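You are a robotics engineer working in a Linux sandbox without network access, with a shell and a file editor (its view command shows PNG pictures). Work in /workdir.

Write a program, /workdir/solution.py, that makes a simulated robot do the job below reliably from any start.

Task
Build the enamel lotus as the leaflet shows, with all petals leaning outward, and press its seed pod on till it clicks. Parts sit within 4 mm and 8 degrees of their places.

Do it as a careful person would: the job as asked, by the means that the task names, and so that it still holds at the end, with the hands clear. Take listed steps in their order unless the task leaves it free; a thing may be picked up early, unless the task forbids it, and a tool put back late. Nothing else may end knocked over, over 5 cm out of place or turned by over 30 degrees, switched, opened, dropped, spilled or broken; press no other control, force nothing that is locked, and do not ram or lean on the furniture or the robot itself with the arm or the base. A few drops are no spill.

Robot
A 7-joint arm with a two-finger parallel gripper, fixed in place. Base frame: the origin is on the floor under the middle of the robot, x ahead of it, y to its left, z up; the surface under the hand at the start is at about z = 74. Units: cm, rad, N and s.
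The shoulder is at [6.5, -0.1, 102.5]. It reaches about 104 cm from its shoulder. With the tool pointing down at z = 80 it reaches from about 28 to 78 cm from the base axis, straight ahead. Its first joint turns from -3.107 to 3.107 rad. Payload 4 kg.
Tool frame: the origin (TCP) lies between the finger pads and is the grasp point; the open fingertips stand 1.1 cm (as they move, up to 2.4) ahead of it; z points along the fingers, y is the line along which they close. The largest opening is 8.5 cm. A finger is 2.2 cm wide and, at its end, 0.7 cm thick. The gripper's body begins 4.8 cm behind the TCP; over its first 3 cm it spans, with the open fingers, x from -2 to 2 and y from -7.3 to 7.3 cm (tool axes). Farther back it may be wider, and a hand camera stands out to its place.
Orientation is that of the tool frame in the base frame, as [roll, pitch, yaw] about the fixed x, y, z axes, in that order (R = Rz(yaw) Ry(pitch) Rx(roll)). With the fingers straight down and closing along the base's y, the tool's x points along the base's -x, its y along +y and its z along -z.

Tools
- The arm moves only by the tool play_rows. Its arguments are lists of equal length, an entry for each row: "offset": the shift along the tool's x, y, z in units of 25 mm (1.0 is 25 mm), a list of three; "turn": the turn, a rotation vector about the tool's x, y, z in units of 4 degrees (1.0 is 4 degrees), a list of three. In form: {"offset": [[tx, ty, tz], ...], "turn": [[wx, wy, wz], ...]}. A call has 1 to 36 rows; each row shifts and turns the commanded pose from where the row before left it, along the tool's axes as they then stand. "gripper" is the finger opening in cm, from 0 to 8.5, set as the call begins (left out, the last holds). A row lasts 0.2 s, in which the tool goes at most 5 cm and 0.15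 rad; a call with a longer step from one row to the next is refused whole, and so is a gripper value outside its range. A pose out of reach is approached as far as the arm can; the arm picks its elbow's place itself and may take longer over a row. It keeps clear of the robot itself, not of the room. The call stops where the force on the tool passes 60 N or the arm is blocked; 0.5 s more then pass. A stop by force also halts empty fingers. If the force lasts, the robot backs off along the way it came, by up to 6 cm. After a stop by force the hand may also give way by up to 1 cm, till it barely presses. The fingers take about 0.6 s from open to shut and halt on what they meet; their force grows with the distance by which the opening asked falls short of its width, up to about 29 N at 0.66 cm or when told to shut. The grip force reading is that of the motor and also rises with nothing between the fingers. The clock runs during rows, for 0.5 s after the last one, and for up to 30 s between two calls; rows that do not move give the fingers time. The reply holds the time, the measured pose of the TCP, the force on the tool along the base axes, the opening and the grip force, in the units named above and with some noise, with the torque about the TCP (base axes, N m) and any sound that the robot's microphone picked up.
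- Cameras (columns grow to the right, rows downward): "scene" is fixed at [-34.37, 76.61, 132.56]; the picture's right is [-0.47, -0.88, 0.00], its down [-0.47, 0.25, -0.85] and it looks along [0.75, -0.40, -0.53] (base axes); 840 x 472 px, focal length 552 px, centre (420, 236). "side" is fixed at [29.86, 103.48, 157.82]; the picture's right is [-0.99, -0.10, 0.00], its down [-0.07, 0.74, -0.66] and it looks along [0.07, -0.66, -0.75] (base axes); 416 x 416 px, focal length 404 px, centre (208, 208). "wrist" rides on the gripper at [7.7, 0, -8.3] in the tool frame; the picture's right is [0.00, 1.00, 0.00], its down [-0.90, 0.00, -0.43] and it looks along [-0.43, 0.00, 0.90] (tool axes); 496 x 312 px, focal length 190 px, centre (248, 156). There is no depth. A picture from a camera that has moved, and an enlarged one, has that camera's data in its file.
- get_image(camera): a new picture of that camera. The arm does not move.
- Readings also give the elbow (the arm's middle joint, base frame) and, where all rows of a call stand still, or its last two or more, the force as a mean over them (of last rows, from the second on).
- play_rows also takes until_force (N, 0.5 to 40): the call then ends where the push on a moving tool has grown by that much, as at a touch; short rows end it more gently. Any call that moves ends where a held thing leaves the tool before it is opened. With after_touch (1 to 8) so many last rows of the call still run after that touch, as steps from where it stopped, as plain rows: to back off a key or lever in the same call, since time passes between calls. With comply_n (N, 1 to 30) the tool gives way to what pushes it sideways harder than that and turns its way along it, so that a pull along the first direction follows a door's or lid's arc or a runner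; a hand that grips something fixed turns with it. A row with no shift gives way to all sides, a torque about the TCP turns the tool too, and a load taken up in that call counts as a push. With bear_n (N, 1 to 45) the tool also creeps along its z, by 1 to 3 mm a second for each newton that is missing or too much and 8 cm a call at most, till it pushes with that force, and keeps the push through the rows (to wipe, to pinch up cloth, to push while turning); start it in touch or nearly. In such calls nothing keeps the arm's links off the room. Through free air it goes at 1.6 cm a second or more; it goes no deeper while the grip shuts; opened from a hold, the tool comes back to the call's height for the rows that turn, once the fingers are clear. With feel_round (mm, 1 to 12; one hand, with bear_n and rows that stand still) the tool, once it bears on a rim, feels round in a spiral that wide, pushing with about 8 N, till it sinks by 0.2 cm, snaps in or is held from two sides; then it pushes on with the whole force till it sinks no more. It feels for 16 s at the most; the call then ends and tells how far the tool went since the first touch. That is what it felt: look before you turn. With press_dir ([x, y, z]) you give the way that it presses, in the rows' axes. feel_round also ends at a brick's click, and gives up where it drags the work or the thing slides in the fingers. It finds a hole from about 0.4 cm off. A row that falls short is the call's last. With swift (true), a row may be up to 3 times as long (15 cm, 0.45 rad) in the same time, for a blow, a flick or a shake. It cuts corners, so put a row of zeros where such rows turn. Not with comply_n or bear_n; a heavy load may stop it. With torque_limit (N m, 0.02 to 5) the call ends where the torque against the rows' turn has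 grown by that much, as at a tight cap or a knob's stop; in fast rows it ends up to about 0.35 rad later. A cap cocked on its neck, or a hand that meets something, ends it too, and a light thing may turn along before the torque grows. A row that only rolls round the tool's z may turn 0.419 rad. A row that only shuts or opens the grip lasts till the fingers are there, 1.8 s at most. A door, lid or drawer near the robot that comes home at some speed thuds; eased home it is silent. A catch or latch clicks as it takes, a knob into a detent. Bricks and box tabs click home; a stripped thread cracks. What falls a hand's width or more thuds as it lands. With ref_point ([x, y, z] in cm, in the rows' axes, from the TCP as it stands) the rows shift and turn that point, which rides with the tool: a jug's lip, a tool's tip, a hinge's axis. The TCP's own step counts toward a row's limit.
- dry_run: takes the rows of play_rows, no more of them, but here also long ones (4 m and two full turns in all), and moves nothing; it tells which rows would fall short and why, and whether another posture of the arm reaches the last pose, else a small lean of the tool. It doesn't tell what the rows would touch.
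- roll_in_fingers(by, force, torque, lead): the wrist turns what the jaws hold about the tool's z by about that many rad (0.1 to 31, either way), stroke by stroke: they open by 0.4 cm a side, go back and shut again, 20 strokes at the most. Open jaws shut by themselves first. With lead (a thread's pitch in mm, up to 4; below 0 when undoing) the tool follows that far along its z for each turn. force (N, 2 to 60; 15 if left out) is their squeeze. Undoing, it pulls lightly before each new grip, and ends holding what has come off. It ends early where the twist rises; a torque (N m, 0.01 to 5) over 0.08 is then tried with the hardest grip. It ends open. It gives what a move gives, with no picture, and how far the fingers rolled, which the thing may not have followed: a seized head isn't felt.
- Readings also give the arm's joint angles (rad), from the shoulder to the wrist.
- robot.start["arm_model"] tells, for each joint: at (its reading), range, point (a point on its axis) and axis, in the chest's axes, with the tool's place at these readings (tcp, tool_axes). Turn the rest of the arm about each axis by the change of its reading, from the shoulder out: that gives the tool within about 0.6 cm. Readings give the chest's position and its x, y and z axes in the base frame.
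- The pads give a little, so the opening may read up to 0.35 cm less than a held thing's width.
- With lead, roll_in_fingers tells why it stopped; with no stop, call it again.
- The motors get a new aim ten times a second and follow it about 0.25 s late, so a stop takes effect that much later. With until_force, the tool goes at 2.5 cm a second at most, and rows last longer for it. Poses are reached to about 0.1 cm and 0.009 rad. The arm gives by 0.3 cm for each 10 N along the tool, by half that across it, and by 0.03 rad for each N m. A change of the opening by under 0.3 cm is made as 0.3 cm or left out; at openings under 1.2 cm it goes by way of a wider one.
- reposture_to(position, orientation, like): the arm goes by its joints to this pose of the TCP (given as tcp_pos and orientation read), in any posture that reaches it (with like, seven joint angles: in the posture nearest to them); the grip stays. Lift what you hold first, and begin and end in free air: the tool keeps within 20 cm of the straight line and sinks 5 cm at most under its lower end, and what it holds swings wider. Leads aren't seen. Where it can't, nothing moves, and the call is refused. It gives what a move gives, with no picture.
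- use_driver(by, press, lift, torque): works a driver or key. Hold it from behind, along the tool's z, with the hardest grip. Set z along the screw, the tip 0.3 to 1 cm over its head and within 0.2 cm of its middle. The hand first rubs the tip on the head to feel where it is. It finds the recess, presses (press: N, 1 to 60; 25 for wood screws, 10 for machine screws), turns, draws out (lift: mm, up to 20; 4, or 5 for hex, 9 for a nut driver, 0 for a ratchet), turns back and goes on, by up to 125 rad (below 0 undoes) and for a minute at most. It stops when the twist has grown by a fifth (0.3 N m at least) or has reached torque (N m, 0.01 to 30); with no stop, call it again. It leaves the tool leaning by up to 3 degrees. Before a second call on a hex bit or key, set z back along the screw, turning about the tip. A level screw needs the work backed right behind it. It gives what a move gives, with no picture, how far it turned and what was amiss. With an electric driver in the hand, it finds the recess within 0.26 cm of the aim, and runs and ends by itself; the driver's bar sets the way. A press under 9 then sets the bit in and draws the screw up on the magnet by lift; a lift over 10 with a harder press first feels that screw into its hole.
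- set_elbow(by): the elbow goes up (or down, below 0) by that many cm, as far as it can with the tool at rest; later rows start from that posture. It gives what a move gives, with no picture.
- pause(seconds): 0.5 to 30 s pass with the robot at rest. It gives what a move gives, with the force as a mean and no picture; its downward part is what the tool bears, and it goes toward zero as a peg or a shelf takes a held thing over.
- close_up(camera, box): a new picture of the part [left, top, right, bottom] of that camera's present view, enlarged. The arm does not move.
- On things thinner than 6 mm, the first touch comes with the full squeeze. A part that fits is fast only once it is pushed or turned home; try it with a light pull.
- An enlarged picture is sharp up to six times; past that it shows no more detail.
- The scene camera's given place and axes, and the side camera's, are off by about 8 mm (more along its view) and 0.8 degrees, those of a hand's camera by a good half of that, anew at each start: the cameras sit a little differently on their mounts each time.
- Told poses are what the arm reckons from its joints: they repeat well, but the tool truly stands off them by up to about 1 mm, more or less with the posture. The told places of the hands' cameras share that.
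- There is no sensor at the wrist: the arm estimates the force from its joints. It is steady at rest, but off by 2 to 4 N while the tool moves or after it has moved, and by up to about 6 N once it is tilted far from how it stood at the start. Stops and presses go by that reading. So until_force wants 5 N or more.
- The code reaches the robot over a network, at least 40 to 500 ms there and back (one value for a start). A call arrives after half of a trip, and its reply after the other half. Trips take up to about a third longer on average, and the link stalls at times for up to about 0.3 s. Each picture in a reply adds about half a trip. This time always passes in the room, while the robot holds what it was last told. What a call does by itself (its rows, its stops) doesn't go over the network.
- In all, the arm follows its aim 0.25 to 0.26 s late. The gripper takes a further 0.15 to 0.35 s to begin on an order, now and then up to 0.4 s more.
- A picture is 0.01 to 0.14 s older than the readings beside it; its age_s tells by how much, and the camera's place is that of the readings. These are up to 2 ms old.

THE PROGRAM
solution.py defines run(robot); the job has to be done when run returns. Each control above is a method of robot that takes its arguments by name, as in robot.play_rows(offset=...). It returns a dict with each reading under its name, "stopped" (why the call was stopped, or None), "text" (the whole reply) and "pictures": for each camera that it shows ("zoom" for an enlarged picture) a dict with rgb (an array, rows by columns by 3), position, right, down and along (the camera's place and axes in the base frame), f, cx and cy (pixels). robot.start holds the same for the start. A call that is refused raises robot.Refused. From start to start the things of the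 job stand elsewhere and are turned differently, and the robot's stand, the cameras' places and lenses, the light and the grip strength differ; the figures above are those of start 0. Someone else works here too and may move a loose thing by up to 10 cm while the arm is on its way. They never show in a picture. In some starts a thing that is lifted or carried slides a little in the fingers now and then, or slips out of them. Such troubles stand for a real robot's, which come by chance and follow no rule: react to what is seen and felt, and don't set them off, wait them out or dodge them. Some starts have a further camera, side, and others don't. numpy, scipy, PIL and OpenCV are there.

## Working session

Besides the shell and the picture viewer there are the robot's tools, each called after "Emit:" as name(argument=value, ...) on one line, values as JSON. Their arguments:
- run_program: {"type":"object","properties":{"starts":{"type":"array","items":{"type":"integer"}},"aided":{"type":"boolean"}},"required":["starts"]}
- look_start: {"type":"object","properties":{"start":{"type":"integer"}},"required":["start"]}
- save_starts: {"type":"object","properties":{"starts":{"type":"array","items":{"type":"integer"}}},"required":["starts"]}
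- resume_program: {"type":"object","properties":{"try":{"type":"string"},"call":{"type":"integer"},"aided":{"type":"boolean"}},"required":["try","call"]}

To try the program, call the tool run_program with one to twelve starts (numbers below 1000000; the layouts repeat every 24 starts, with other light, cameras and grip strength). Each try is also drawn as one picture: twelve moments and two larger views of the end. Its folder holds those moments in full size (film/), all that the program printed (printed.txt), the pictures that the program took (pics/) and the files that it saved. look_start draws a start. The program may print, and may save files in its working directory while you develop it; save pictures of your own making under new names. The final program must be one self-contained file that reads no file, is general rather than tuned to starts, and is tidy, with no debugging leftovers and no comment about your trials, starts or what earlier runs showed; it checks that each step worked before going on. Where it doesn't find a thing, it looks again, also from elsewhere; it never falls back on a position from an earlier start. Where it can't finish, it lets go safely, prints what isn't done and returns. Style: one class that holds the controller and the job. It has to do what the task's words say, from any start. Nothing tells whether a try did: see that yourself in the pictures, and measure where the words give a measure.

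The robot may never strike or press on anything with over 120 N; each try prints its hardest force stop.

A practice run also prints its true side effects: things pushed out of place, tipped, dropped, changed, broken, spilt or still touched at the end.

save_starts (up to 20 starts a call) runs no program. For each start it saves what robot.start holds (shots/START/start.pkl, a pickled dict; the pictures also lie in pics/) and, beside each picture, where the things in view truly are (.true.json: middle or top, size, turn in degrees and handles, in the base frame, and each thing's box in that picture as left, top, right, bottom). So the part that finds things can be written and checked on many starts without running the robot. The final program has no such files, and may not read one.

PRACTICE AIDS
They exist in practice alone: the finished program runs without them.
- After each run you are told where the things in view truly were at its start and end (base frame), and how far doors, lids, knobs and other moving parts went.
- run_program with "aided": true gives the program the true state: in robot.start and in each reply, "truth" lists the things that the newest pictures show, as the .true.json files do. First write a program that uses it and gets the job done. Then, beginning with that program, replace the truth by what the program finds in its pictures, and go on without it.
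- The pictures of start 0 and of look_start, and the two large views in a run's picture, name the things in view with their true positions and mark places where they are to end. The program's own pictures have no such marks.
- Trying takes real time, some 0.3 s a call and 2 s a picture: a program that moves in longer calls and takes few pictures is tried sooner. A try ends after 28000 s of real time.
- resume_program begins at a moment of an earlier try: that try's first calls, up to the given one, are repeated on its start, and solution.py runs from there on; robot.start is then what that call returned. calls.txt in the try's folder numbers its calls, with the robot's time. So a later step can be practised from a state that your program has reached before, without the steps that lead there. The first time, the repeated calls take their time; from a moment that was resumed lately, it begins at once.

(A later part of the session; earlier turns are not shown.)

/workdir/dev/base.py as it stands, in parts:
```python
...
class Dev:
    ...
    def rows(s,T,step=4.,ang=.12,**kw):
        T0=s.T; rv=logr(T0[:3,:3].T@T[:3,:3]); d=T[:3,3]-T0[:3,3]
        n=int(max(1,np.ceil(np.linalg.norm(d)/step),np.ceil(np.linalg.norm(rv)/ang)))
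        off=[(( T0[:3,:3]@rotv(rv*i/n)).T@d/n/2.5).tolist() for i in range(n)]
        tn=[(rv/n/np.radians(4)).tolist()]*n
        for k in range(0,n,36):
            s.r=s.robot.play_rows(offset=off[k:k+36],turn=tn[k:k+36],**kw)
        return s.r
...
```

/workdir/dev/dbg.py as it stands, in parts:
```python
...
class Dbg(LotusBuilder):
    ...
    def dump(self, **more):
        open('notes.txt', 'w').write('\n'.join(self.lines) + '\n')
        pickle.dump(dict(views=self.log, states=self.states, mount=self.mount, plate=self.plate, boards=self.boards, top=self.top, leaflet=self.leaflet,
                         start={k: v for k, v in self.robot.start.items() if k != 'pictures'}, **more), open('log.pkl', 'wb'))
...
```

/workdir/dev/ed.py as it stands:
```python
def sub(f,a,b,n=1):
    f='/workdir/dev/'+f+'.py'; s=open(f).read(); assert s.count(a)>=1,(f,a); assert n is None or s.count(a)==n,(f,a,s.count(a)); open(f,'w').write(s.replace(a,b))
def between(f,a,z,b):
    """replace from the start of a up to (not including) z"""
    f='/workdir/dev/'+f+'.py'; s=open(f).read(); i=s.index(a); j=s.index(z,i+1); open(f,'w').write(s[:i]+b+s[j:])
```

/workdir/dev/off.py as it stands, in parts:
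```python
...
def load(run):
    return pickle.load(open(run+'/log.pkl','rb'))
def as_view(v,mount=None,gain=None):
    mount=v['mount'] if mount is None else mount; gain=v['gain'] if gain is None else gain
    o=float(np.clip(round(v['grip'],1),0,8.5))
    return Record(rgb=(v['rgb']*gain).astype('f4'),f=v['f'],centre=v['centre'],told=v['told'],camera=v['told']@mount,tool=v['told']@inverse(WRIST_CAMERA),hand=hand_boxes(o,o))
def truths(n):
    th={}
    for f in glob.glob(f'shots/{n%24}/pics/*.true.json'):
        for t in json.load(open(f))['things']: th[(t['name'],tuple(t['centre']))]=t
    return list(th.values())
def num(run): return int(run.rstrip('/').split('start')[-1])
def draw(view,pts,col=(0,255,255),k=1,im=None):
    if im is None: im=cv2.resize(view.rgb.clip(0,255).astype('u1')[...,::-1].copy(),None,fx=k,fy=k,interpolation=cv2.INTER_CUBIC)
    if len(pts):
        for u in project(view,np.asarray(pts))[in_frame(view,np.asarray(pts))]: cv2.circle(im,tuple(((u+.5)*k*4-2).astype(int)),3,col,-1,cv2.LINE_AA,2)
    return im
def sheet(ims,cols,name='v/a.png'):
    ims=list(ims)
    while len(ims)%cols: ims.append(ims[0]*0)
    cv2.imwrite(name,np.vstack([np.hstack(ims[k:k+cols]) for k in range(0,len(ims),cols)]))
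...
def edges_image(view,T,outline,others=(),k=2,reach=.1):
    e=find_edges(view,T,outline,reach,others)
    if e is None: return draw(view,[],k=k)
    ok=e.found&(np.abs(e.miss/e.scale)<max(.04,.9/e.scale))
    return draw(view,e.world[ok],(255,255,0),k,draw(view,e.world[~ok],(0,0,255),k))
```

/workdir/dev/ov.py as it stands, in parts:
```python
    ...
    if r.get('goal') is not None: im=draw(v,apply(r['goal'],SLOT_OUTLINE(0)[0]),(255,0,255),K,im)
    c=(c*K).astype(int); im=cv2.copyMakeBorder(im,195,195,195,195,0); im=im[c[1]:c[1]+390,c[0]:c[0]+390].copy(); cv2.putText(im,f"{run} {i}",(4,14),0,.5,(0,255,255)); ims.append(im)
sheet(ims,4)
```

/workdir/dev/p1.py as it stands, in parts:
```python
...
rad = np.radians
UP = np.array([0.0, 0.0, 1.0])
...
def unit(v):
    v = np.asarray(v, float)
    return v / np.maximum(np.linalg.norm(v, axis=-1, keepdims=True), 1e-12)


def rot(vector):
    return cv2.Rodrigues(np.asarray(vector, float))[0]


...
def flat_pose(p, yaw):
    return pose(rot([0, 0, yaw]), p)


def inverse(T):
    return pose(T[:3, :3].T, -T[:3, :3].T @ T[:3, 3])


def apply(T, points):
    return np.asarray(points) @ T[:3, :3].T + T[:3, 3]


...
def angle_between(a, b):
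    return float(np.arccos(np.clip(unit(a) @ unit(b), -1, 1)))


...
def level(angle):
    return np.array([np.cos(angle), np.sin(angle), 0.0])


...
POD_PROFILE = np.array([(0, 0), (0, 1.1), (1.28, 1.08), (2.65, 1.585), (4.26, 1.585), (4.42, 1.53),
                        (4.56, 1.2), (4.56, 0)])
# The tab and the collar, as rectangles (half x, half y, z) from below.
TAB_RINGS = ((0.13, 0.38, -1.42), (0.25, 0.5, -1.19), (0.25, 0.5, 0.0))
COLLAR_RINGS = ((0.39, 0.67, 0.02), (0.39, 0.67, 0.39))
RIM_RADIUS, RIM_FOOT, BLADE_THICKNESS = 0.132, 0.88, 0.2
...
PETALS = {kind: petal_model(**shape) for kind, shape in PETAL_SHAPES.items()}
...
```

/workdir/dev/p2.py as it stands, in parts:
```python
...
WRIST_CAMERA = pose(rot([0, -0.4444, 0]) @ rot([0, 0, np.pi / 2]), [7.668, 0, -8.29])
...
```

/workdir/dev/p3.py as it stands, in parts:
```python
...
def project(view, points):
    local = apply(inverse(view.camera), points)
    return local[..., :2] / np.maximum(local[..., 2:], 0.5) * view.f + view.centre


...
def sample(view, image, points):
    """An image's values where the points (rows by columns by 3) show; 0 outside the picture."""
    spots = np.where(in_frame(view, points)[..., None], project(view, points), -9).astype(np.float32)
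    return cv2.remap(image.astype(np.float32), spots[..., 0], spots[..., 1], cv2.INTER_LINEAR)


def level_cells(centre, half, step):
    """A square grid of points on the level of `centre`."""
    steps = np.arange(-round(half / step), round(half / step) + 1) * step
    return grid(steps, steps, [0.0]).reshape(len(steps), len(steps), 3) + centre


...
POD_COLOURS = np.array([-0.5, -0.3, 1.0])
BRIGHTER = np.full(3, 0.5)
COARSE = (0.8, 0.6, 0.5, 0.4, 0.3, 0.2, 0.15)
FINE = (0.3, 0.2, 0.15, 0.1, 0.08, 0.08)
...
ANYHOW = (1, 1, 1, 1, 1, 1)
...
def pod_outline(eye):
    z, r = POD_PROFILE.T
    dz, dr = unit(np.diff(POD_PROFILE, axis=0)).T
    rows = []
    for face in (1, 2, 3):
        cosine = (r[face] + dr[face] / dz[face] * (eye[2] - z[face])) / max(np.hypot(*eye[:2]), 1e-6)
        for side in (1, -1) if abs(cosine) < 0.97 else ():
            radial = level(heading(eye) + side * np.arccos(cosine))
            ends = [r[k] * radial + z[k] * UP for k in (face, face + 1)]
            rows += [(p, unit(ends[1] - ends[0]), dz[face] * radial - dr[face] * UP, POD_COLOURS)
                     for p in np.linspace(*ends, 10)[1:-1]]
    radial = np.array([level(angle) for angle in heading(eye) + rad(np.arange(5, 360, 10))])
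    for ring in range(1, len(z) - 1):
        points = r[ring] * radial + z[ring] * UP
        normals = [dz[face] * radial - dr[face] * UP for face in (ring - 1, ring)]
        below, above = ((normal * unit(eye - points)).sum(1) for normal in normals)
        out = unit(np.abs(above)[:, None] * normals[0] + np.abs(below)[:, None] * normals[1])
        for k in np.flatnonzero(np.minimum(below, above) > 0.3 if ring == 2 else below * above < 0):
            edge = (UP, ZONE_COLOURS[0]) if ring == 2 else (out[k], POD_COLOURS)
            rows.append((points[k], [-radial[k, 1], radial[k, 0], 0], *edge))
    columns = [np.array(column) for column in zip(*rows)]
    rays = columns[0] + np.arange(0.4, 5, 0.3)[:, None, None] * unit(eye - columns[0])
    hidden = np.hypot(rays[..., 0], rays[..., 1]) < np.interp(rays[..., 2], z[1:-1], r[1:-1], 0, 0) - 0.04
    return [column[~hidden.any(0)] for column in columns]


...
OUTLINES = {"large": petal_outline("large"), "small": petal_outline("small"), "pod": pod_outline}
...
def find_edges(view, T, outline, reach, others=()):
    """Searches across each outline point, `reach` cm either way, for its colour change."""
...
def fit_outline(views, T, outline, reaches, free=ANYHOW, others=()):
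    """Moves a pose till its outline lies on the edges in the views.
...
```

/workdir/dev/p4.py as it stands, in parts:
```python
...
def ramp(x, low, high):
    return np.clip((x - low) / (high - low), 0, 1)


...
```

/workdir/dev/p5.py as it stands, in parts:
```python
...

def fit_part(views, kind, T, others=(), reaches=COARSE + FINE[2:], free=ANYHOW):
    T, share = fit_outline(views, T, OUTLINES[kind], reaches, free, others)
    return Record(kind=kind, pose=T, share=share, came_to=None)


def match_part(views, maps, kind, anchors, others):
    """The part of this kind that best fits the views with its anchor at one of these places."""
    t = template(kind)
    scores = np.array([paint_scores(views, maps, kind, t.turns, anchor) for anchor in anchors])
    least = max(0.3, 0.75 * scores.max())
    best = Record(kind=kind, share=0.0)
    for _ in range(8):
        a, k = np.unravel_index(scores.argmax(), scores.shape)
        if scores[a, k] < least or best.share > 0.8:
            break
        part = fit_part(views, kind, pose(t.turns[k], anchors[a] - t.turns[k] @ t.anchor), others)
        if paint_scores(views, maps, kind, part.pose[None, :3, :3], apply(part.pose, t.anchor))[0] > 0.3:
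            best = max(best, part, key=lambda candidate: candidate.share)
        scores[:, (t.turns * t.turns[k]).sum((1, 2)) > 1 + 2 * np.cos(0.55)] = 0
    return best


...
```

```bash
cd /workdir; export OMP_NUM_THREADS=1; cat > dev/moved.py <<'E'
# things whose true place jumped though the TCP was never seen near them
exec(open('dev/off.py').read())
for run in sorted(glob.glob('runs/'+sys.argv[1]+'_start*')):
    if not os.path.exists(run+'/log.pkl'): continue
    L=load(run); last={}; tc=[(v['told']@inverse(WRIST_CAMERA))[:3,3] for v in L['views']]
    for i,v in enumerate(L['views']):
        T=v['truth'] or []
        T=T.get('things',T) if isinstance(T,dict) else T
        for t in T:
            c=np.array(t.get('centre') or t.get('top')); n=t['name']
            if n in last:
                j,o=last[n]
                if np.linalg.norm(o-c)>1.5:
                    near=min(np.linalg.norm(p-o) for p in tc[max(j-1,0):i+1])
                    if near>11 or (c[2]<80 and o[2]<80 and near>7.5): print(run,n,j,i,v['tag'],o,c,'near %.0f'%near)
            last[n]=(i,c)
    del L
E
python - <<'E'
import pickle
L=pickle.load(open('/workdir/runs/021_start7/log.pkl','rb')); print(L['views'][20]['truth'])
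E
```

```text
[{'name': 'lotus stand', 'centre': [35.6, 36.3, 78.5], 'size': [12.0, 12.0, 9.1], 'yaw': -104.0, 'tilt': 0, 'foot_top_z': [74.0, 83.1]}, {'name': 'large petal', 'centre': [26.2, 70.9, 74.7], 'size': [5.7, 5.3, 6.7], 'yaw': 14.0, 'tilt': 58, 'foot_top_z': [70.5, 78.9]}, {'name': 'large petal', 'centre': [33.6, 58.3, 75.0], 'size': [5.7, 5.3, 6.7], 'yaw': 102.0, 'tilt': 43, 'foot_top_z': [70.4, 79.5]}, {'name': 'large petal', 'centre': [20.2, 55.3, 75.2], 'size': [5.7, 5.3, 6.7], 'yaw': -10.0, 'tilt': 51, 'foot_top_z': [70.8, 79.7]}, {'name': 'large petal', 'centre': [8.7, 63.8, 74.8], 'size': [5.7, 5.3, 6.7], 'yaw': -170.0, 'tilt': 58, 'foot_top_z': [70.3, 79.3]}, {'name': 'large petal', 'centre': [4.6, 54.2, 74.4], 'size': [5.7, 5.3, 6.7], 'yaw': -46.0, 'tilt': 52, 'foot_top_z': [69.6, 79.3]}, {'name': 'small petal', 'centre': [61.9, -6.3, 74.5], 'size': [3.0, 4.2, 8.0], 'yaw': -158.0, 'tilt': 70, 'foot_top_z': [71.7, 77.3]}, {'name': 'small petal', 'centre': [60.2, 0.8, 75.4], 'size': [3.0, 4.2, 8.0], 'yaw': 153.0, 'tilt': 70, 'foot_top_z': [72.6, 78.2]}, {'name': 'small petal', 'centre': [70.6, 23.0, 75.3], 'size': [3.0, 4.2, 8.0], 'yaw': 164.0, 'tilt': 68, 'foot_top_z': [72.3, 78.3]}, {'name': 'small petal', 'centre': [61.3, 26.8, 75.0], 'size': [3.0, 4.2, 8.0], 'yaw': -105.0, 'tilt': 80, 'foot_top_z': [72.2, 77.9]}, {'name': 'small petal', 'centre': [70.0, 4.2, 75.3], 'size': [3.0, 4.2, 8.0], 'yaw': 139.0, 'tilt': 68, 'foot_top_z': [72.3, 78.3]}, {'name': 'seed pod', 'centre': [76.3, 12.3, 76.4], 'size': [3.2, 3.2, 4.6], 'yaw': 149.0, 'tilt': 78, 'foot_top_z': [73.8, 78.9]}, {'name': 'large petal board', 'centre': [20.6, 58.3, 75.2], 'size': [24.0, 24.0, 2.5], 'yaw': -39.0, 'tilt': 0, 'foot_top_z': [74.0, 76.5]}, {'name': 'puzzle board', 'centre': [27.4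, 80.5, 54.0], 'size': [27.6, 27.6, 0.9], 'yaw': -45.0, 'tilt': 0, 'foot_top_z': [53.6, 54.5]}]
```

```bash
cd /workdir; export OMP_NUM_THREADS=1; cat > dev/moved.py <<'E'
# things that show up at a new place on the table though the TCP was not low near it since the start of the step
exec(open('dev/off.py').read())
for run in sorted(glob.glob('runs/'+sys.argv[1]+'_start*')):
    if not os.path.exists(run+'/log.pkl'): continue
    L=load(run); known={}; tc=[(v['told']@inverse(WRIST_CAMERA))[:3,3] for v in L['views']]
    for t in truths(num(run)): known.setdefault(t['name'],[]).append(np.array(t['centre']))
    for i,v in enumerate(L['views']):
        for t in v['truth'] or []:
            c=np.array(t['centre']); n=t['name']; k=known.setdefault(n,[])
            if k and c[2]<80 and min(np.linalg.norm(o-c) for o in k)>1.2:
                near=min([np.linalg.norm((p-c)[:2]) for p,w in zip(tc[max(0,i-8):i+1],L['views'][max(0,i-8):i+1]) if w['tag'] not in('examine','calibrate','survey_room','inspect_flower')]+[99])
                if near>6: print(run,n,i,v['tag'],c,'near %.0f'%near,'from %.1f'%min(np.linalg.norm(o-c) for o in k))
            k.append(c)
    del L
E
python dev/moved.py 021; python dev/moved.py 020
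```

```text
runs/021_start0 large petal 30 examine [27.3 50.1 75.2] near 6 from 3.4
runs/021_start0 large petal 56 examine [ 4.2 58.2 74.3] near 27 from 7.2
runs/021_start0 small petal 120 examine [27.  50.3 75.4] near 25 from 15.5
runs/021_start0 small petal 141 examine [28.5 49.8 75.4] near 19 from 1.6
runs/021_start11 large petal 57 examine [32.7 53.1 74.3] near 15 from 10.4
runs/021_start11 large petal 64 examine [57.9 21.8 75.2] near 42 from 26.7
runs/021_start11 large petal 84 examine [24.  56.  75.2] near 52 from 3.6
runs/021_start11 large petal 96 examine [ 6.5 70.3 75.3] near 22 from 3.0
runs/021_start11 large petal 114 examine [57.5 18.5 76. ] near 11 from 3.4
runs/021_start11 small petal 143 examine [58.3 21.8 75.4] near 12 from 12.2
runs/021_start3 large petal 57 examine [27.5 53.8 75.2] near 22 from 7.0
runs/021_start3 large petal 62 examine [25.  39.3 74.7] near 13 from 4.2
runs/021_start3 small petal 195 examine [44.8 46.5 74.5] near 37 from 8.8
runs/021_start3 seed pod 294 examine [43.9 44.6 75.5] near 8 from 7.9
runs/021_start7 small petal 130 examine [54.9 31.  74.5] near 8 from 7.7
runs/021_start8 small petal 104 examine [62.6 -0.3 74.5] near 19 from 12.6
runs/021_start8 seed pod 171 examine [60.8 -1.3 75.5] near 16 from 22.8
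```

```bash
cd /workdir; export OMP_NUM_THREADS=1; cat > dev/t17.py <<'E'
exec(open('dev/off.py').read())
ims=[]
for run in ('021_start8','021_start0','021_start7','021_start3'):
    L=load('runs/'+run)
    idx=[i for i,v in enumerate(L['views']) if v['fits'] and v['fits'][-1][0]=='pod']
    print(run,[(i,L['views'][i]['tag']) for i in idx])
    for i in idx[-4:-2]+idx[:1]:
        r=L['views'][i]; v=as_view(r); T=r['fits'][-1][1]
        c=project(v,apply(T,3*UP)); sc=v.f/np.linalg.norm(v.camera[:3,3]-apply(T,3*UP)); K=max(1,int(round(65/sc)))
        im=draw(v,apply(T,pod_outline(apply(inverse(T),v.camera[:3,3]))[0]),(255,255,0),K)
        c=(c*K).astype(int); im=cv2.copyMakeBorder(im,195,195,195,195,0); im=im[c[1]:c[1]+390,c[0]:c[0]+390].copy(); cv2.putText(im,f"{run} {i}",(4,14),0,.5,(0,255,255)); ims.append(im)
sheet(ims,4)
E
python dev/t17.py
```

```text
021_start8 [(169, 'fetch'), (170, 'deliver'), (174, 'fetch'), (175, 'deliver'), (176, 'set_down'), (177, 'set_down'), (178, 'fetch'), (182, 'fetch'), (183, 'deliver'), (184, 'deliver'), (186, 'press_on'), (187, 'press_on'), (188, 'press_on'), (189, 'press_on')]
021_start0 [(164, 'fetch'), (165, 'deliver'), (166, 'set_down'), (167, 'set_down'), (168, 'fetch'), (169, 'deliver'), (170, 'deliver'), (172, 'press_on'), (173, 'press_on')]
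021_start7 [(181, 'fetch'), (182, 'deliver'), (183, 'set_down'), (184, 'set_down'), (188, 'fetch'), (189, 'deliver'), (190, 'set_down'), (191, 'set_down'), (192, 'fetch'), (193, 'deliver'), (194, 'deliver'), (196, 'press_on'), (197, 'press_on')]
021_start3 [(289, 'fetch'), (290, 'deliver'), (291, 'set_down'), (292, 'set_down'), (293, 'fetch'), (297, 'fetch'), (298, 'deliver'), (302, 'fetch'), (303, 'deliver'), (304, 'set_down'), (305, 'set_down'), (306, 'fetch'), (307, 'deliver'), (308, 'deliver'), (310, 'press_on'), (311, 'press_on')]
```

View /workdir/v/a.png

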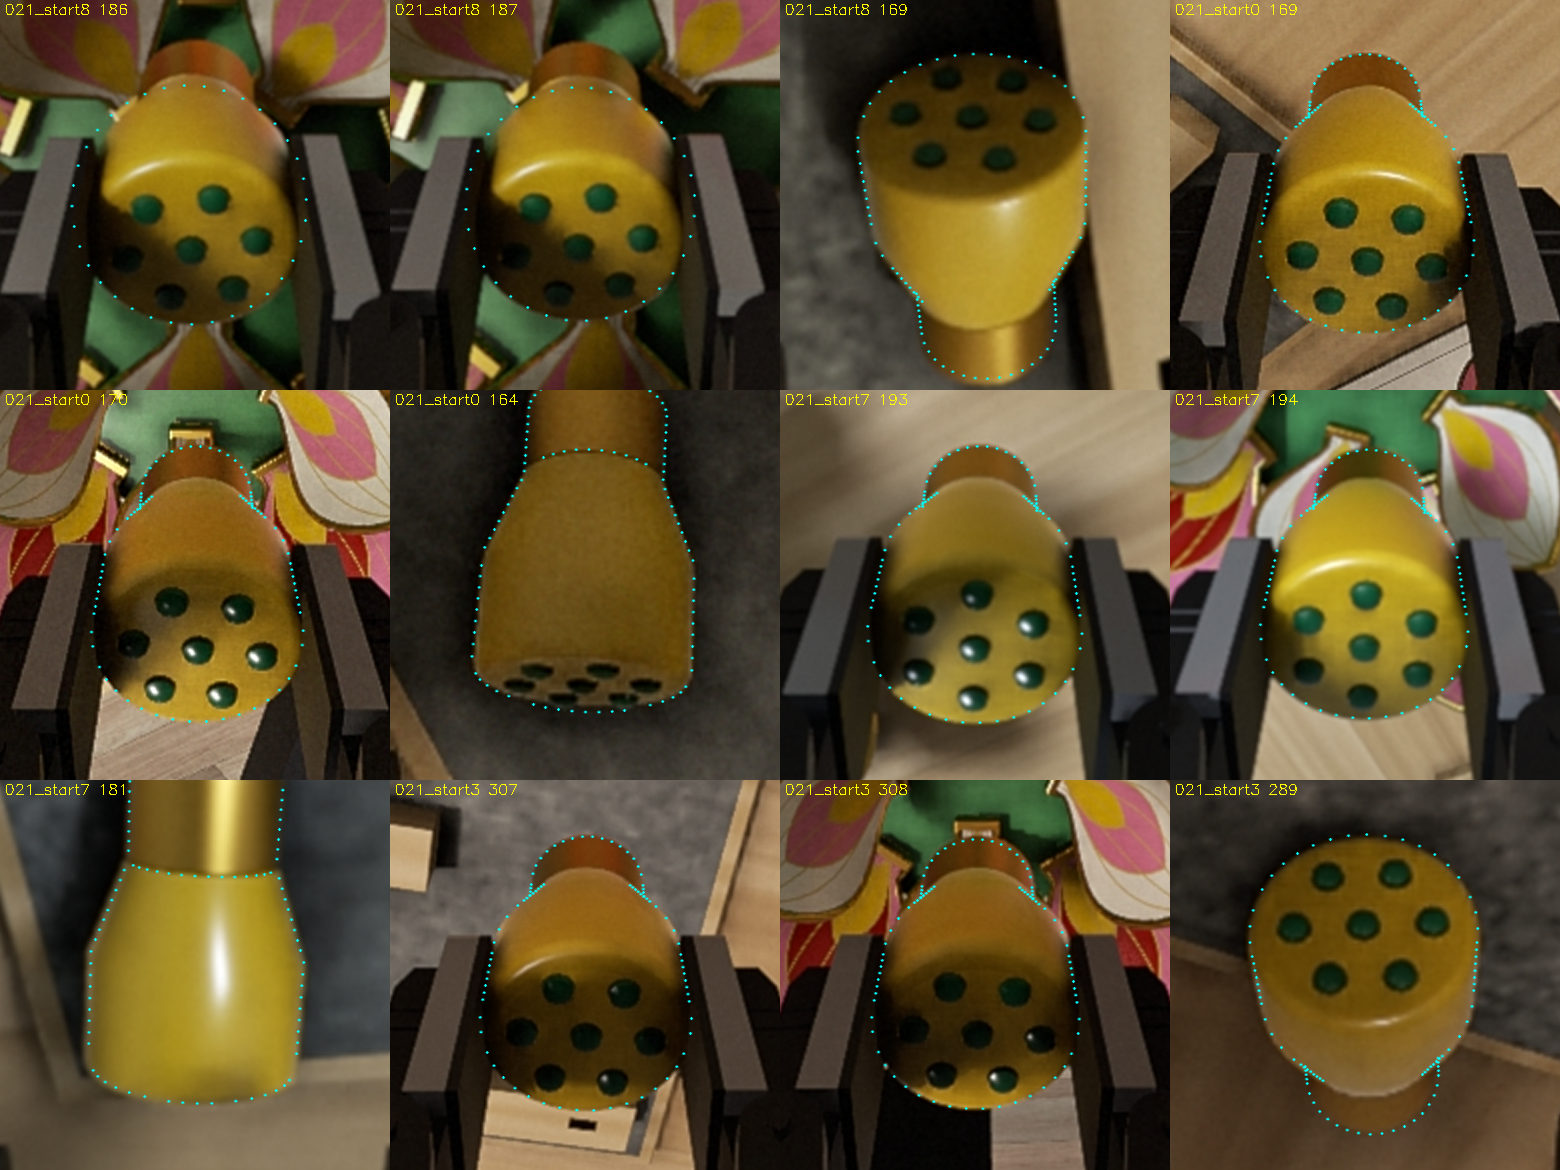

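```bash
cd /workdir; export OMP_NUM_THREADS=1; cat > /tmp/e.py <<'E'
exec(open('dev/ed.py').read())
sub('p1','''                        (4.56, 1.2), (4.56, 0)])
''','''                        (4.56, 1.2), (4.56, 0)])
SEEDS = np.array([4.58 * UP] + [4.58 * UP + 0.98 * level(a) for a in rad(np.arange(0, 360, 60))])
SEED_RADIUS = 0.22
''')
sub('p3','''            rows.append((points[k], [-radial[k, 1], radial[k, 0], 0], *edge))
    columns''','''            rows.append((points[k], [-radial[k, 1], radial[k, 0], 0], *edge))
    if unit(eye - SEEDS[0])[2] > 0.35:
        rows += [(seed + SEED_RADIUS * way, np.cross(UP, way), way, SEED_COLOURS)
                 for seed in SEEDS for way in radial[::4]]
    columns''')
sub('p3','''BRIGHTER = ''','''SEED_COLOURS = np.array([1.0, 0.3, -0.5])
BRIGHTER = ''')
between('p5','def fit_part(','def match_part','''def on_seeds(views, T):
    """The pod's pose, spun and shifted across its axis onto the green seeds where a view shows them."""
    top = apply(T, SEEDS[0])
    view = max(views, key=lambda view: unit(view.camera[:3, 3] - top) @ T[:3, 2])
    if unit(view.camera[:3, 3] - top) @ T[:3, 2] < 0.35:
        return T
    cells, patch = level_cells(np.zeros(3), 2.4, 0.06), level_cells(np.zeros(3), 1.38, 0.06)
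    r, g, _ = np.moveaxis(sample(view, view.rgb, apply(T, cells + SEEDS[0])) + 6, 2, 0)
    green, on_top = ramp((g - r) / (g + r), 0, 0.15), np.linalg.norm(patch, axis=2) < 1.4
    best = (0.45, np.eye(4))
    for spin in rad(np.arange(0, 60, 3)):
        dots = cKDTree(SEEDS[:, :2]).query(patch @ rot([0, 0, spin])[:, :2])[0] < SEED_RADIUS
        kernel = dots / dots.sum() - (on_top & ~dots) / (on_top & ~dots).sum()
        score = cv2.filter2D(green, -1, kernel)
        if score.max() > best[0]:
            best = (score.max(), flat_pose(cells[np.unravel_index(score.argmax(), score.shape)], spin))
    return T @ best[1]


def fit_part(views, kind, T, others=(), reaches=COARSE + FINE[2:], free=ANYHOW):
    for stage in (reaches[:len(reaches) // 2], reaches[len(reaches) // 2:]):
        T, share = fit_outline(views, on_seeds(views, T) if kind == "pod" else T, OUTLINES[kind], stage, free, others)
    return Record(kind=kind, pose=T, share=share, came_to=None)


''')
E
python /tmp/e.py; cat > dev/t17.py <<'E'
exec(open('dev/off.py').read())
if not os.path.exists('dev/podviews.pkl'):
    D=[]
    for run in ('021_start8','021_start0','021_start7','021_start3','020_start15'):
        L=load('runs/'+run)
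        D+=[(run,i,v) for i,v in enumerate(L['views']) if v['fits'] and v['fits'][-1][0]=='pod']
    pickle.dump(D,open('dev/podviews.pkl','wb'))
D=pickle.load(open('dev/podviews.pkl','rb'))
G=[(as_view(r),r['fits'][-1][1]) for run,i,r in D if not (run=='021_start8' and i>174)]
G=[(v,T) for v,T in G if unit(v.camera[:3,3]-apply(T,SEEDS[0]))@T[:3,2]>.5]
print(len(G))
def ev(R,h,r):
    global SEEDS,SEED_RADIUS
    SEEDS=np.array([h * UP] + [h * UP + R * level(a) for a in rad(np.arange(0, 360, 60))]); SEED_RADIUS=r
    out=[]
    for v,T in G[::2]:
        f=fit_part([v],'pod',T); e=find_edges(v,f.pose,pod_outline,.08); m=np.abs(e.miss/e.scale)[e.found]
        out.append((f.share,np.mean(np.minimum(m,.05))))
    return np.mean(out,0)*[1,100]
for R,h,r in [(.98,4.58,.22),(.95,4.58,.22),(1.01,4.58,.22),(.98,4.52,.22),(.98,4.64,.22),(.98,4.58,.2),(.98,4.58,.24)]: print(R,h,r,ev(R,h,r).round(3).tolist())
E
python dev/t17.py
```

```text
45
0.98 4.58 0.22 [0.582, 1.744]
0.95 4.58 0.22 [0.619, 1.501]
1.01 4.58 0.22 [0.506, 1.997]
0.98 4.52 0.22 [0.594, 1.794]
0.98 4.64 0.22 [0.551, 1.752]
0.98 4.58 0.2 [0.547, 1.679]
0.98 4.58 0.24 [0.62, 1.585]
```

```bash
cd /workdir; export OMP_NUM_THREADS=1; python - <<'E'
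s=open('dev/t17.py').read()
s=s[:s.index('for R,h,r in')]+'''
from scipy.optimize import minimize
best=None
for R in (.92,.95):
  for h in (4.5,4.56):
    for r in (.22,.235,.25): print(R,h,r,ev(R,h,r).round(3).tolist())
ev(.94,4.56,.235)
ims=[]
for run,i,r in D[::6][:12]:
    v=as_view(r); f=fit_part([v],'pod',r['fits'][-1][1]); T=f.pose
    c=project(v,apply(T,3*UP)); sc=v.f/np.linalg.norm(v.camera[:3,3]-apply(T,3*UP)); K=max(1,int(round(65/sc)))
    im=edges_image(v,T,pod_outline,k=K)
    c=(c*K).astype(int); im=cv2.copyMakeBorder(im,195,195,195,195,0); im=im[c[1]:c[1]+390,c[0]:c[0]+390].copy(); cv2.putText(im,f"{run} {i} {f.share:.2f} {np.degrees(angle_between(T[:3,2],r['fits'][-1][1][:3,2])):.1f}",(4,14),0,.5,(0,255,255)); ims.append(im)
sheet(ims,4)
'''
exec(s)
E
```

```text
45
0.92 4.5 0.22 [0.611, 1.661]
0.92 4.5 0.235 [0.666, 1.425]
0.92 4.5 0.25 [0.66, 1.532]
0.92 4.56 0.22 [0.616, 1.673]
0.92 4.56 0.235 [0.677, 1.255]
0.92 4.56 0.25 [0.663, 1.384]
0.95 4.5 0.22 [0.616, 1.66]
0.95 4.5 0.235 [0.681, 1.265]
0.95 4.5 0.25 [0.714, 1.167]
0.95 4.56 0.22 [0.624, 1.508]
0.95 4.56 0.235 [0.698, 1.38]
0.95 4.56 0.25 [0.691, 1.339]
```

View /workdir/v/a.png

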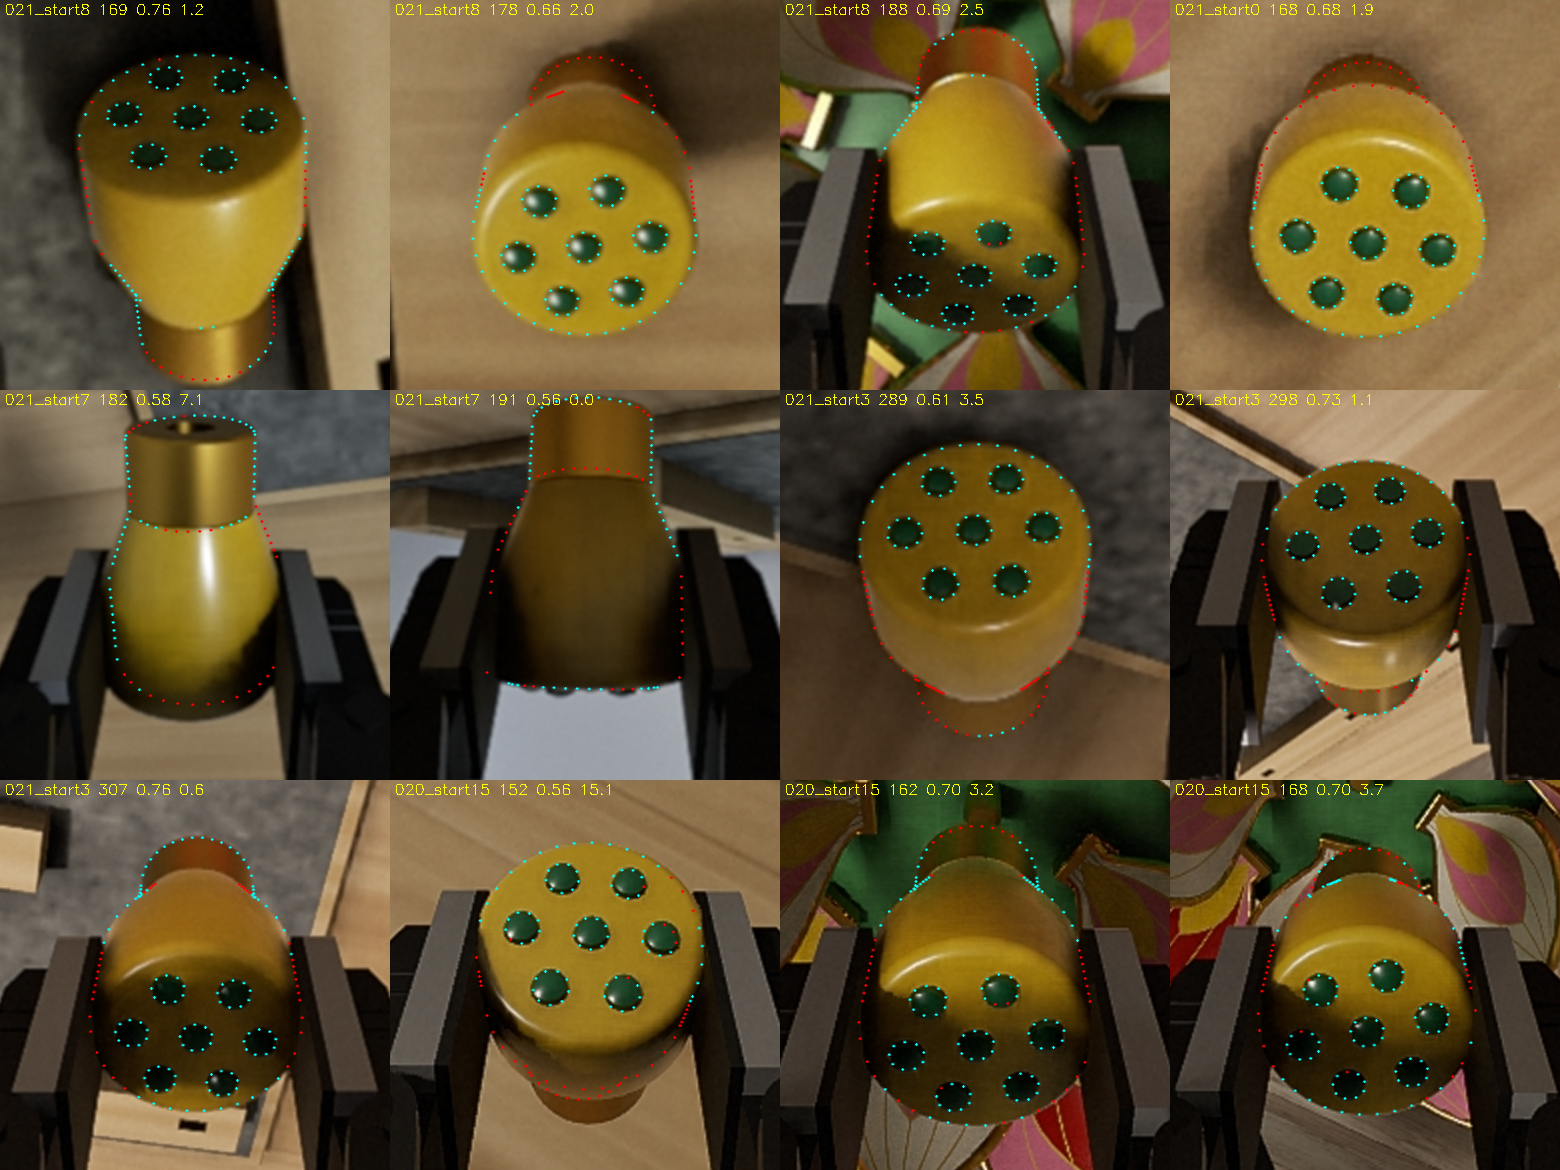

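```bash
cd /workdir; export OMP_NUM_THREADS=1; python - <<'E'
exec(open('dev/ed.py').read())
sub('p1','''SEEDS = np.array([4.58 * UP] + [4.58 * UP + 0.98 * level(a) for a in rad(np.arange(0, 360, 60))])
SEED_RADIUS = 0.22''','''SEEDS = 4.54 * UP + np.array([0 * UP] + [0.945 * level(a) for a in rad(np.arange(0, 360, 60))])
SEED_RADIUS = 0.245''')
E
cat > dev/ins.py <<'E'
# table of insertions: kind, goal, blade facing, camera elevation over the slot, tries
exec(open('dev/off.py').read())
rows=[]
for run in sorted(sum((glob.glob('runs/'+a+'_start*') for a in sys.argv[1:]),[])):
    if not os.path.exists(run+'/log.pkl'): continue
    L=load(run); N=open(run+'/notes.txt').read().split('\n')
    for n,l in enumerate(N):
        m=re.match(r'\d+ v(\d+) insert (\w+) (\w+) .*\[([-\d. ]+)\] \[.*tilt (\d+)',l)
        if not m: continue
        i=int(m[1])+2
        if i>=len(L['views']) or not L['views'][i]['fits']: continue
        r=L['views'][i]; v=as_view(r); k,T=r['fits'][0]; g=np.array(m[4].split(),float); M=PETALS[k]
        face=unit(v.camera[:3,3]-apply(T,M.middle))@T[:3,:3]@M.blade[:3,2]; el=np.degrees(np.arcsin(unit(v.camera[:3,3]-g)[2]))
        out=(inverse(T)@v.camera)[0,3]
        P=[]
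        for x in N[n+1:]:
            if ' plan ' in x or 'SETBACK' in x or 'inspect' in x: break
            if 'push 0.8' in x: P.append(float(x.split()[-1]))
        rows.append((k[0],m[3][0],round(face,2),int(el),'out' if out>0 else 'in',int(m[5]),len(P),run[5:]+':%d'%i))
    del L
rows.sort(key=lambda r:(r[0],r[4],r[2]))
import itertools
for key,g in itertools.groupby(rows,key=lambda r:(r[0],r[4],round(r[2]*5)/5)):
    g=list(g); print(key,'elev',min(r[3] for r in g),max(r[3] for r in g),'tilt',min(r[5] for r in g),max(r[5] for r in g),' '.join(r[1]+str(r[6]) for r in g), [r[7] for r in g if r[6]>1])
E
python dev/ins.py 020 021
```

```text
('l', 'in', 0.8) elev 29 89 tilt 29 58 s1 s1 s1 s1 s1 s1 s1 s1 s1 s1 s1 s1 s1 s1 s1 s1 s1 r1 s2 s1 s1 s1 s1 s1 s1 s1 s1 s1 ['021_start7:63']
('l', 'in', 1.0) elev 47 82 tilt 1 72 s1 s1 s1 s1 s1 s1 s1 s1 r1 s1 s1 s1 []
('l', 'out', 0.8) elev 84 89 tilt 40 51 s1 s1 s1 s1 s1 s1 s1 []
('s', 'in', 0.6) elev 80 86 tilt 49 59 s1 s1 s1 s1 s1 s1 s1 s1 s1 s1 r1 []
('s', 'in', 0.8) elev 16 78 tilt 0 73 s1 s1 s1 r1 r1 r1 s1 s1 r1 s1 s1 s1 r2 r1 s1 s1 r1 r4 r1 r1 s1 s1 s1 s1 r1 r1 r1 s1 r1 s1 s1 r1 s1 r1 r1 r1 r2 r8 s1 s1 s1 r1 s1 s1 s1 s1 s2 s1 r3 s1 r8 r2 s1 r6 r2 r1 ['021_start7:138', '021_start1:125', '021_start3:132', '021_start3:156', '021_start11:167', '021_start3:206', '021_start3:98', '020_start15:132', '021_start1:155', '021_start3:240']
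('s', 'in', 1.0) elev 34 34 tilt 42 42 r1 r3 ['021_start3:268']
```

```bash
cd /workdir; export OMP_NUM_THREADS=1; python - <<'E'
import sys
sys.argv=['x','020','021']
s=open('dev/ins.py').read()
s=s[:s.index('rows.sort')]
exec(s)
for r in sorted([r for r in rows if r[0]=='s' and (r[1]=='r' or r[6]>1)],key=lambda r:r[3]): print(r[1:],end='; ')
E
grep -n -A42 "v123 insert" runs/021_start1/notes.txt | cut -c1-170 | grep -v "play"
```

```text
('r', np.float64(0.86), 16, 'in', 59, 2, '021_start3:132'); ('r', np.float64(0.87), 16, 'in', 61, 3, '021_start3:206'); ('r', np.float64(0.85), 17, 'in', 65, 4, '021_start1:125'); ('r', np.float64(0.86), 17, 'in', 59, 8, '021_start3:156'); ('r', np.float64(0.88), 18, 'in', 58, 8, '021_start3:98'); ('r', np.float64(0.9), 22, 'in', 60, 1, '020_start1:132'); ('r', np.float64(0.89), 24, 'in', 57, 6, '021_start1:155'); ('r', np.float64(0.98), 34, 'in', 42, 1, '021_start0:107'); ('r', np.float64(0.98), 34, 'in', 42, 3, '021_start3:268'); ('r', np.float64(0.89), 66, 'in', 70, 2, '020_start15:132'); ('r', np.float64(0.85), 68, 'in', 69, 1, '020_start15:108'); ('s', np.float64(0.87), 68, 'in', 0, 2, '021_start11:167'); ('r', np.float64(0.86), 68, 'in', 71, 1, '021_start8:112'); ('r', np.float64(0.86), 69, 'in', 70, 1, '020_start1:115'); ('r', np.float64(0.86), 69, 'in', 69, 1, '020_start1:160'); ('r', np.float64(0.86), 69, 'in', 70, 1, '021_start1:108'); ('r', np.float64(0.86), 69, 'in', 69, 1, '021_start11:159'); ('r', np.float64(0.86), 69, 'in', 69, 1, '021_start11:183'); ('r', np.float64(0.85), 69, 'in', 71, 1, '021_start3:190'); ('r', np.float64(0.89), 69, 'in', 70, 2, '021_start3:240'); ('r', np.float64(0.85), 69, 'in', 70, 1, '021_start8:133'); ('r', np.float64(0.85), 69, 'in', 70, 1, '021_start8:154'); ('r', np.float64(0.86), 70, 'in',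 69, 1, '021_start1:184'); ('r', np.float64(0.85), 70, 'in', 69, 1, '021_start1:209'); ('r', np.float64(0.84), 70, 'in', 70, 2, '021_start7:138'); ('r', np.float64(0.84), 70, 'in', 70, 1, '021_start7:166'); ('r', np.float64(0.83), 70, 'in', 73, 1, '021_start8:91'); ('r', np.float64(0.82), 72, 'in', 69, 1, '021_start0:128'); ('r', np.float64(0.82), 72, 'in', 69, 1, '021_start0:149'); ('r', np.float64(0.81), 72, 'in', 69, 1, '021_start7:117'); ('r', np.float64(0.69), 80, 'in', 59, 1, '020_start15:91'); 203:894 v123 insert small rack 0 [30.31 55.05 76.5 ] [ 0.   0.  54.3] tilt 65
204-898 v124   held n2 0.89 tab moved [ 0.03 -0.01 -0.2 ] turn [ 0.4  1.7 -0.1] vs rough [-0.    0.01 -0.05] err [0. 0. 0.]
205-900 v125   held n3 0.92 tab moved [-0.01  0.02  0.08] turn [-2.  -0.8  0. ] vs rough [-0.02  0.03  0.07] err [0. 0. 0.]
206-900 v125   slot [-0.07  0.02]
208-905 v126   push 0.8 reached 0.01
209-908 v127   held n1 0.89 tab moved [ 0.02  0.01 -0.28] turn [-0.7  2.2 -0.3] vs rough [-0.01  0.02 -0.03] err [0. 0. 0.]
210-911 v128   held n2 0.91 tab moved [ 0.01 -0.01 -0.05] turn [ 0.7  0.6 -0. ] vs rough [ 0.01  0.   -0.09] err [0. 0. 0.]
211-911 v128   slot [0.01 0.  ]
213-915 v129   push 0.8 reached 0.37
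214-919 v130   held n1 0.89 tab moved [-0.02  0.    0.17] turn [ 1.1 -1.   0.4] vs rough [-0.03  0.02  0.17] err [-0.02  0.    0.1 ]
215-921 v131   held n2 0.89 tab moved [ 0.02  0.   -0.12] turn [-1.8  0.2 -0.4] vs rough [-0.03  0.03  0.1 ] err [-0.02  0.    0.1 ]
216-921 v131   slot [-0.15 -0.06]
218-926 v132   push 0.8 reached -0.09
219-929 v133   held n1 0.92 tab moved [ 0.01 -0.01 -0.11] turn [2.6 2.6 0.3] vs rough [ 0.05 -0.01 -0.34] err [ 0.05 -0.   -0.29]
220-931 v134   held n2 0.90 tab moved [ 0.   -0.   -0.03] turn [0.3 0.2 0. ] vs rough [ 0.05  0.   -0.33] err [ 0.05 -0.   -0.29]
221-931 v134   slot [ 0.13 -0.01]
223-936 v135   push 0.8 reached 0.74
224-938 v135   OFF True [0.04 0.06 0.22] 0.007 [ 1.66  1.17  0.48  2.28 -0.24 -1.36  2.62] []
225-939 v136   push 1.3499999999999999 reached 1.23
226-943 v136   OFF True [-0.06 -0.1  -0.29] 0.001 [ 1.67  1.18  0.48  2.34 -0.26 -1.41  2.6 ] []
227-944 v136   OFF True [-0.08 -0.11 -0.27] 0.008 [ 1.7   1.18  0.47  2.46 -0.28 -1.52  2.57] []
228-944 v136 plan small [31.22 56.23 79.89] -> stand shut 4.2 worth 0.53 0.53 tilt 0 grip [ 2.   -0.    4.72] [180.   0. 180.]
229-949 v136   OFF True [-0.07 -0.11 -0.3 ] 0.009 [ 1.74  0.83  0.57  2.52 -0.15 -1.29  2.69] []
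230-962 v137  renew True [ 0.15  0.21 -0.08] 2.8
231-962 v137  replan small [31.37 56.44 79.81] -> stand shut 4.2 worth 0.52 0.52 tilt 2 grip [ 2.   -0.    4.72] [-180.    0. -180.]
234-972 v138   held n1 0.90 tab moved [-0.05 -0.03 -0.08] turn [ 0.2 -1.1 -0.3] vs rough [-0.01 -0.   -0.  ] err [0. 0. 0.]
235-972 v138   route 2 edge 22 top 96 clear 0.9
236-977 v139   held n2 0.90 tab moved [ 0.01 -0.   -0.02] turn [0.1 0.  0.1] vs rough [-0.05 -0.01  0.01] err [0. 0. 0.]
237-977 v140   goal [-0.02  0.03] 0.5
238-978 v140 insert small stand ('small', 4) [52.72 26.4  81.8 ] [  0.    0.  -32.5] tilt 1
239-982 v141   held n3 0.90 tab moved [ 0.01  0.   -0.01] turn [-0. -0.  0.] vs rough [-0.06  0.    0.02] err [0. 0. 0.]
240-984 v142   held n3 0.89 tab moved [ 0.01 -0.   -0.01] turn [ 0.   0.1 -0. ] vs rough [-0.04  0.   -0.01] err [0. 0. 0.]
241-984 v142   slot [ 0.   -0.04]
243-989 v143   push 0.8 reached 0.75
244-992 v144   push 1.3499999999999999 reached 1.23
245-998 v145   seated ('small', 4) True 0.95 [-0.24  0.02  0.27] [0.3 1.5 0.1]
```

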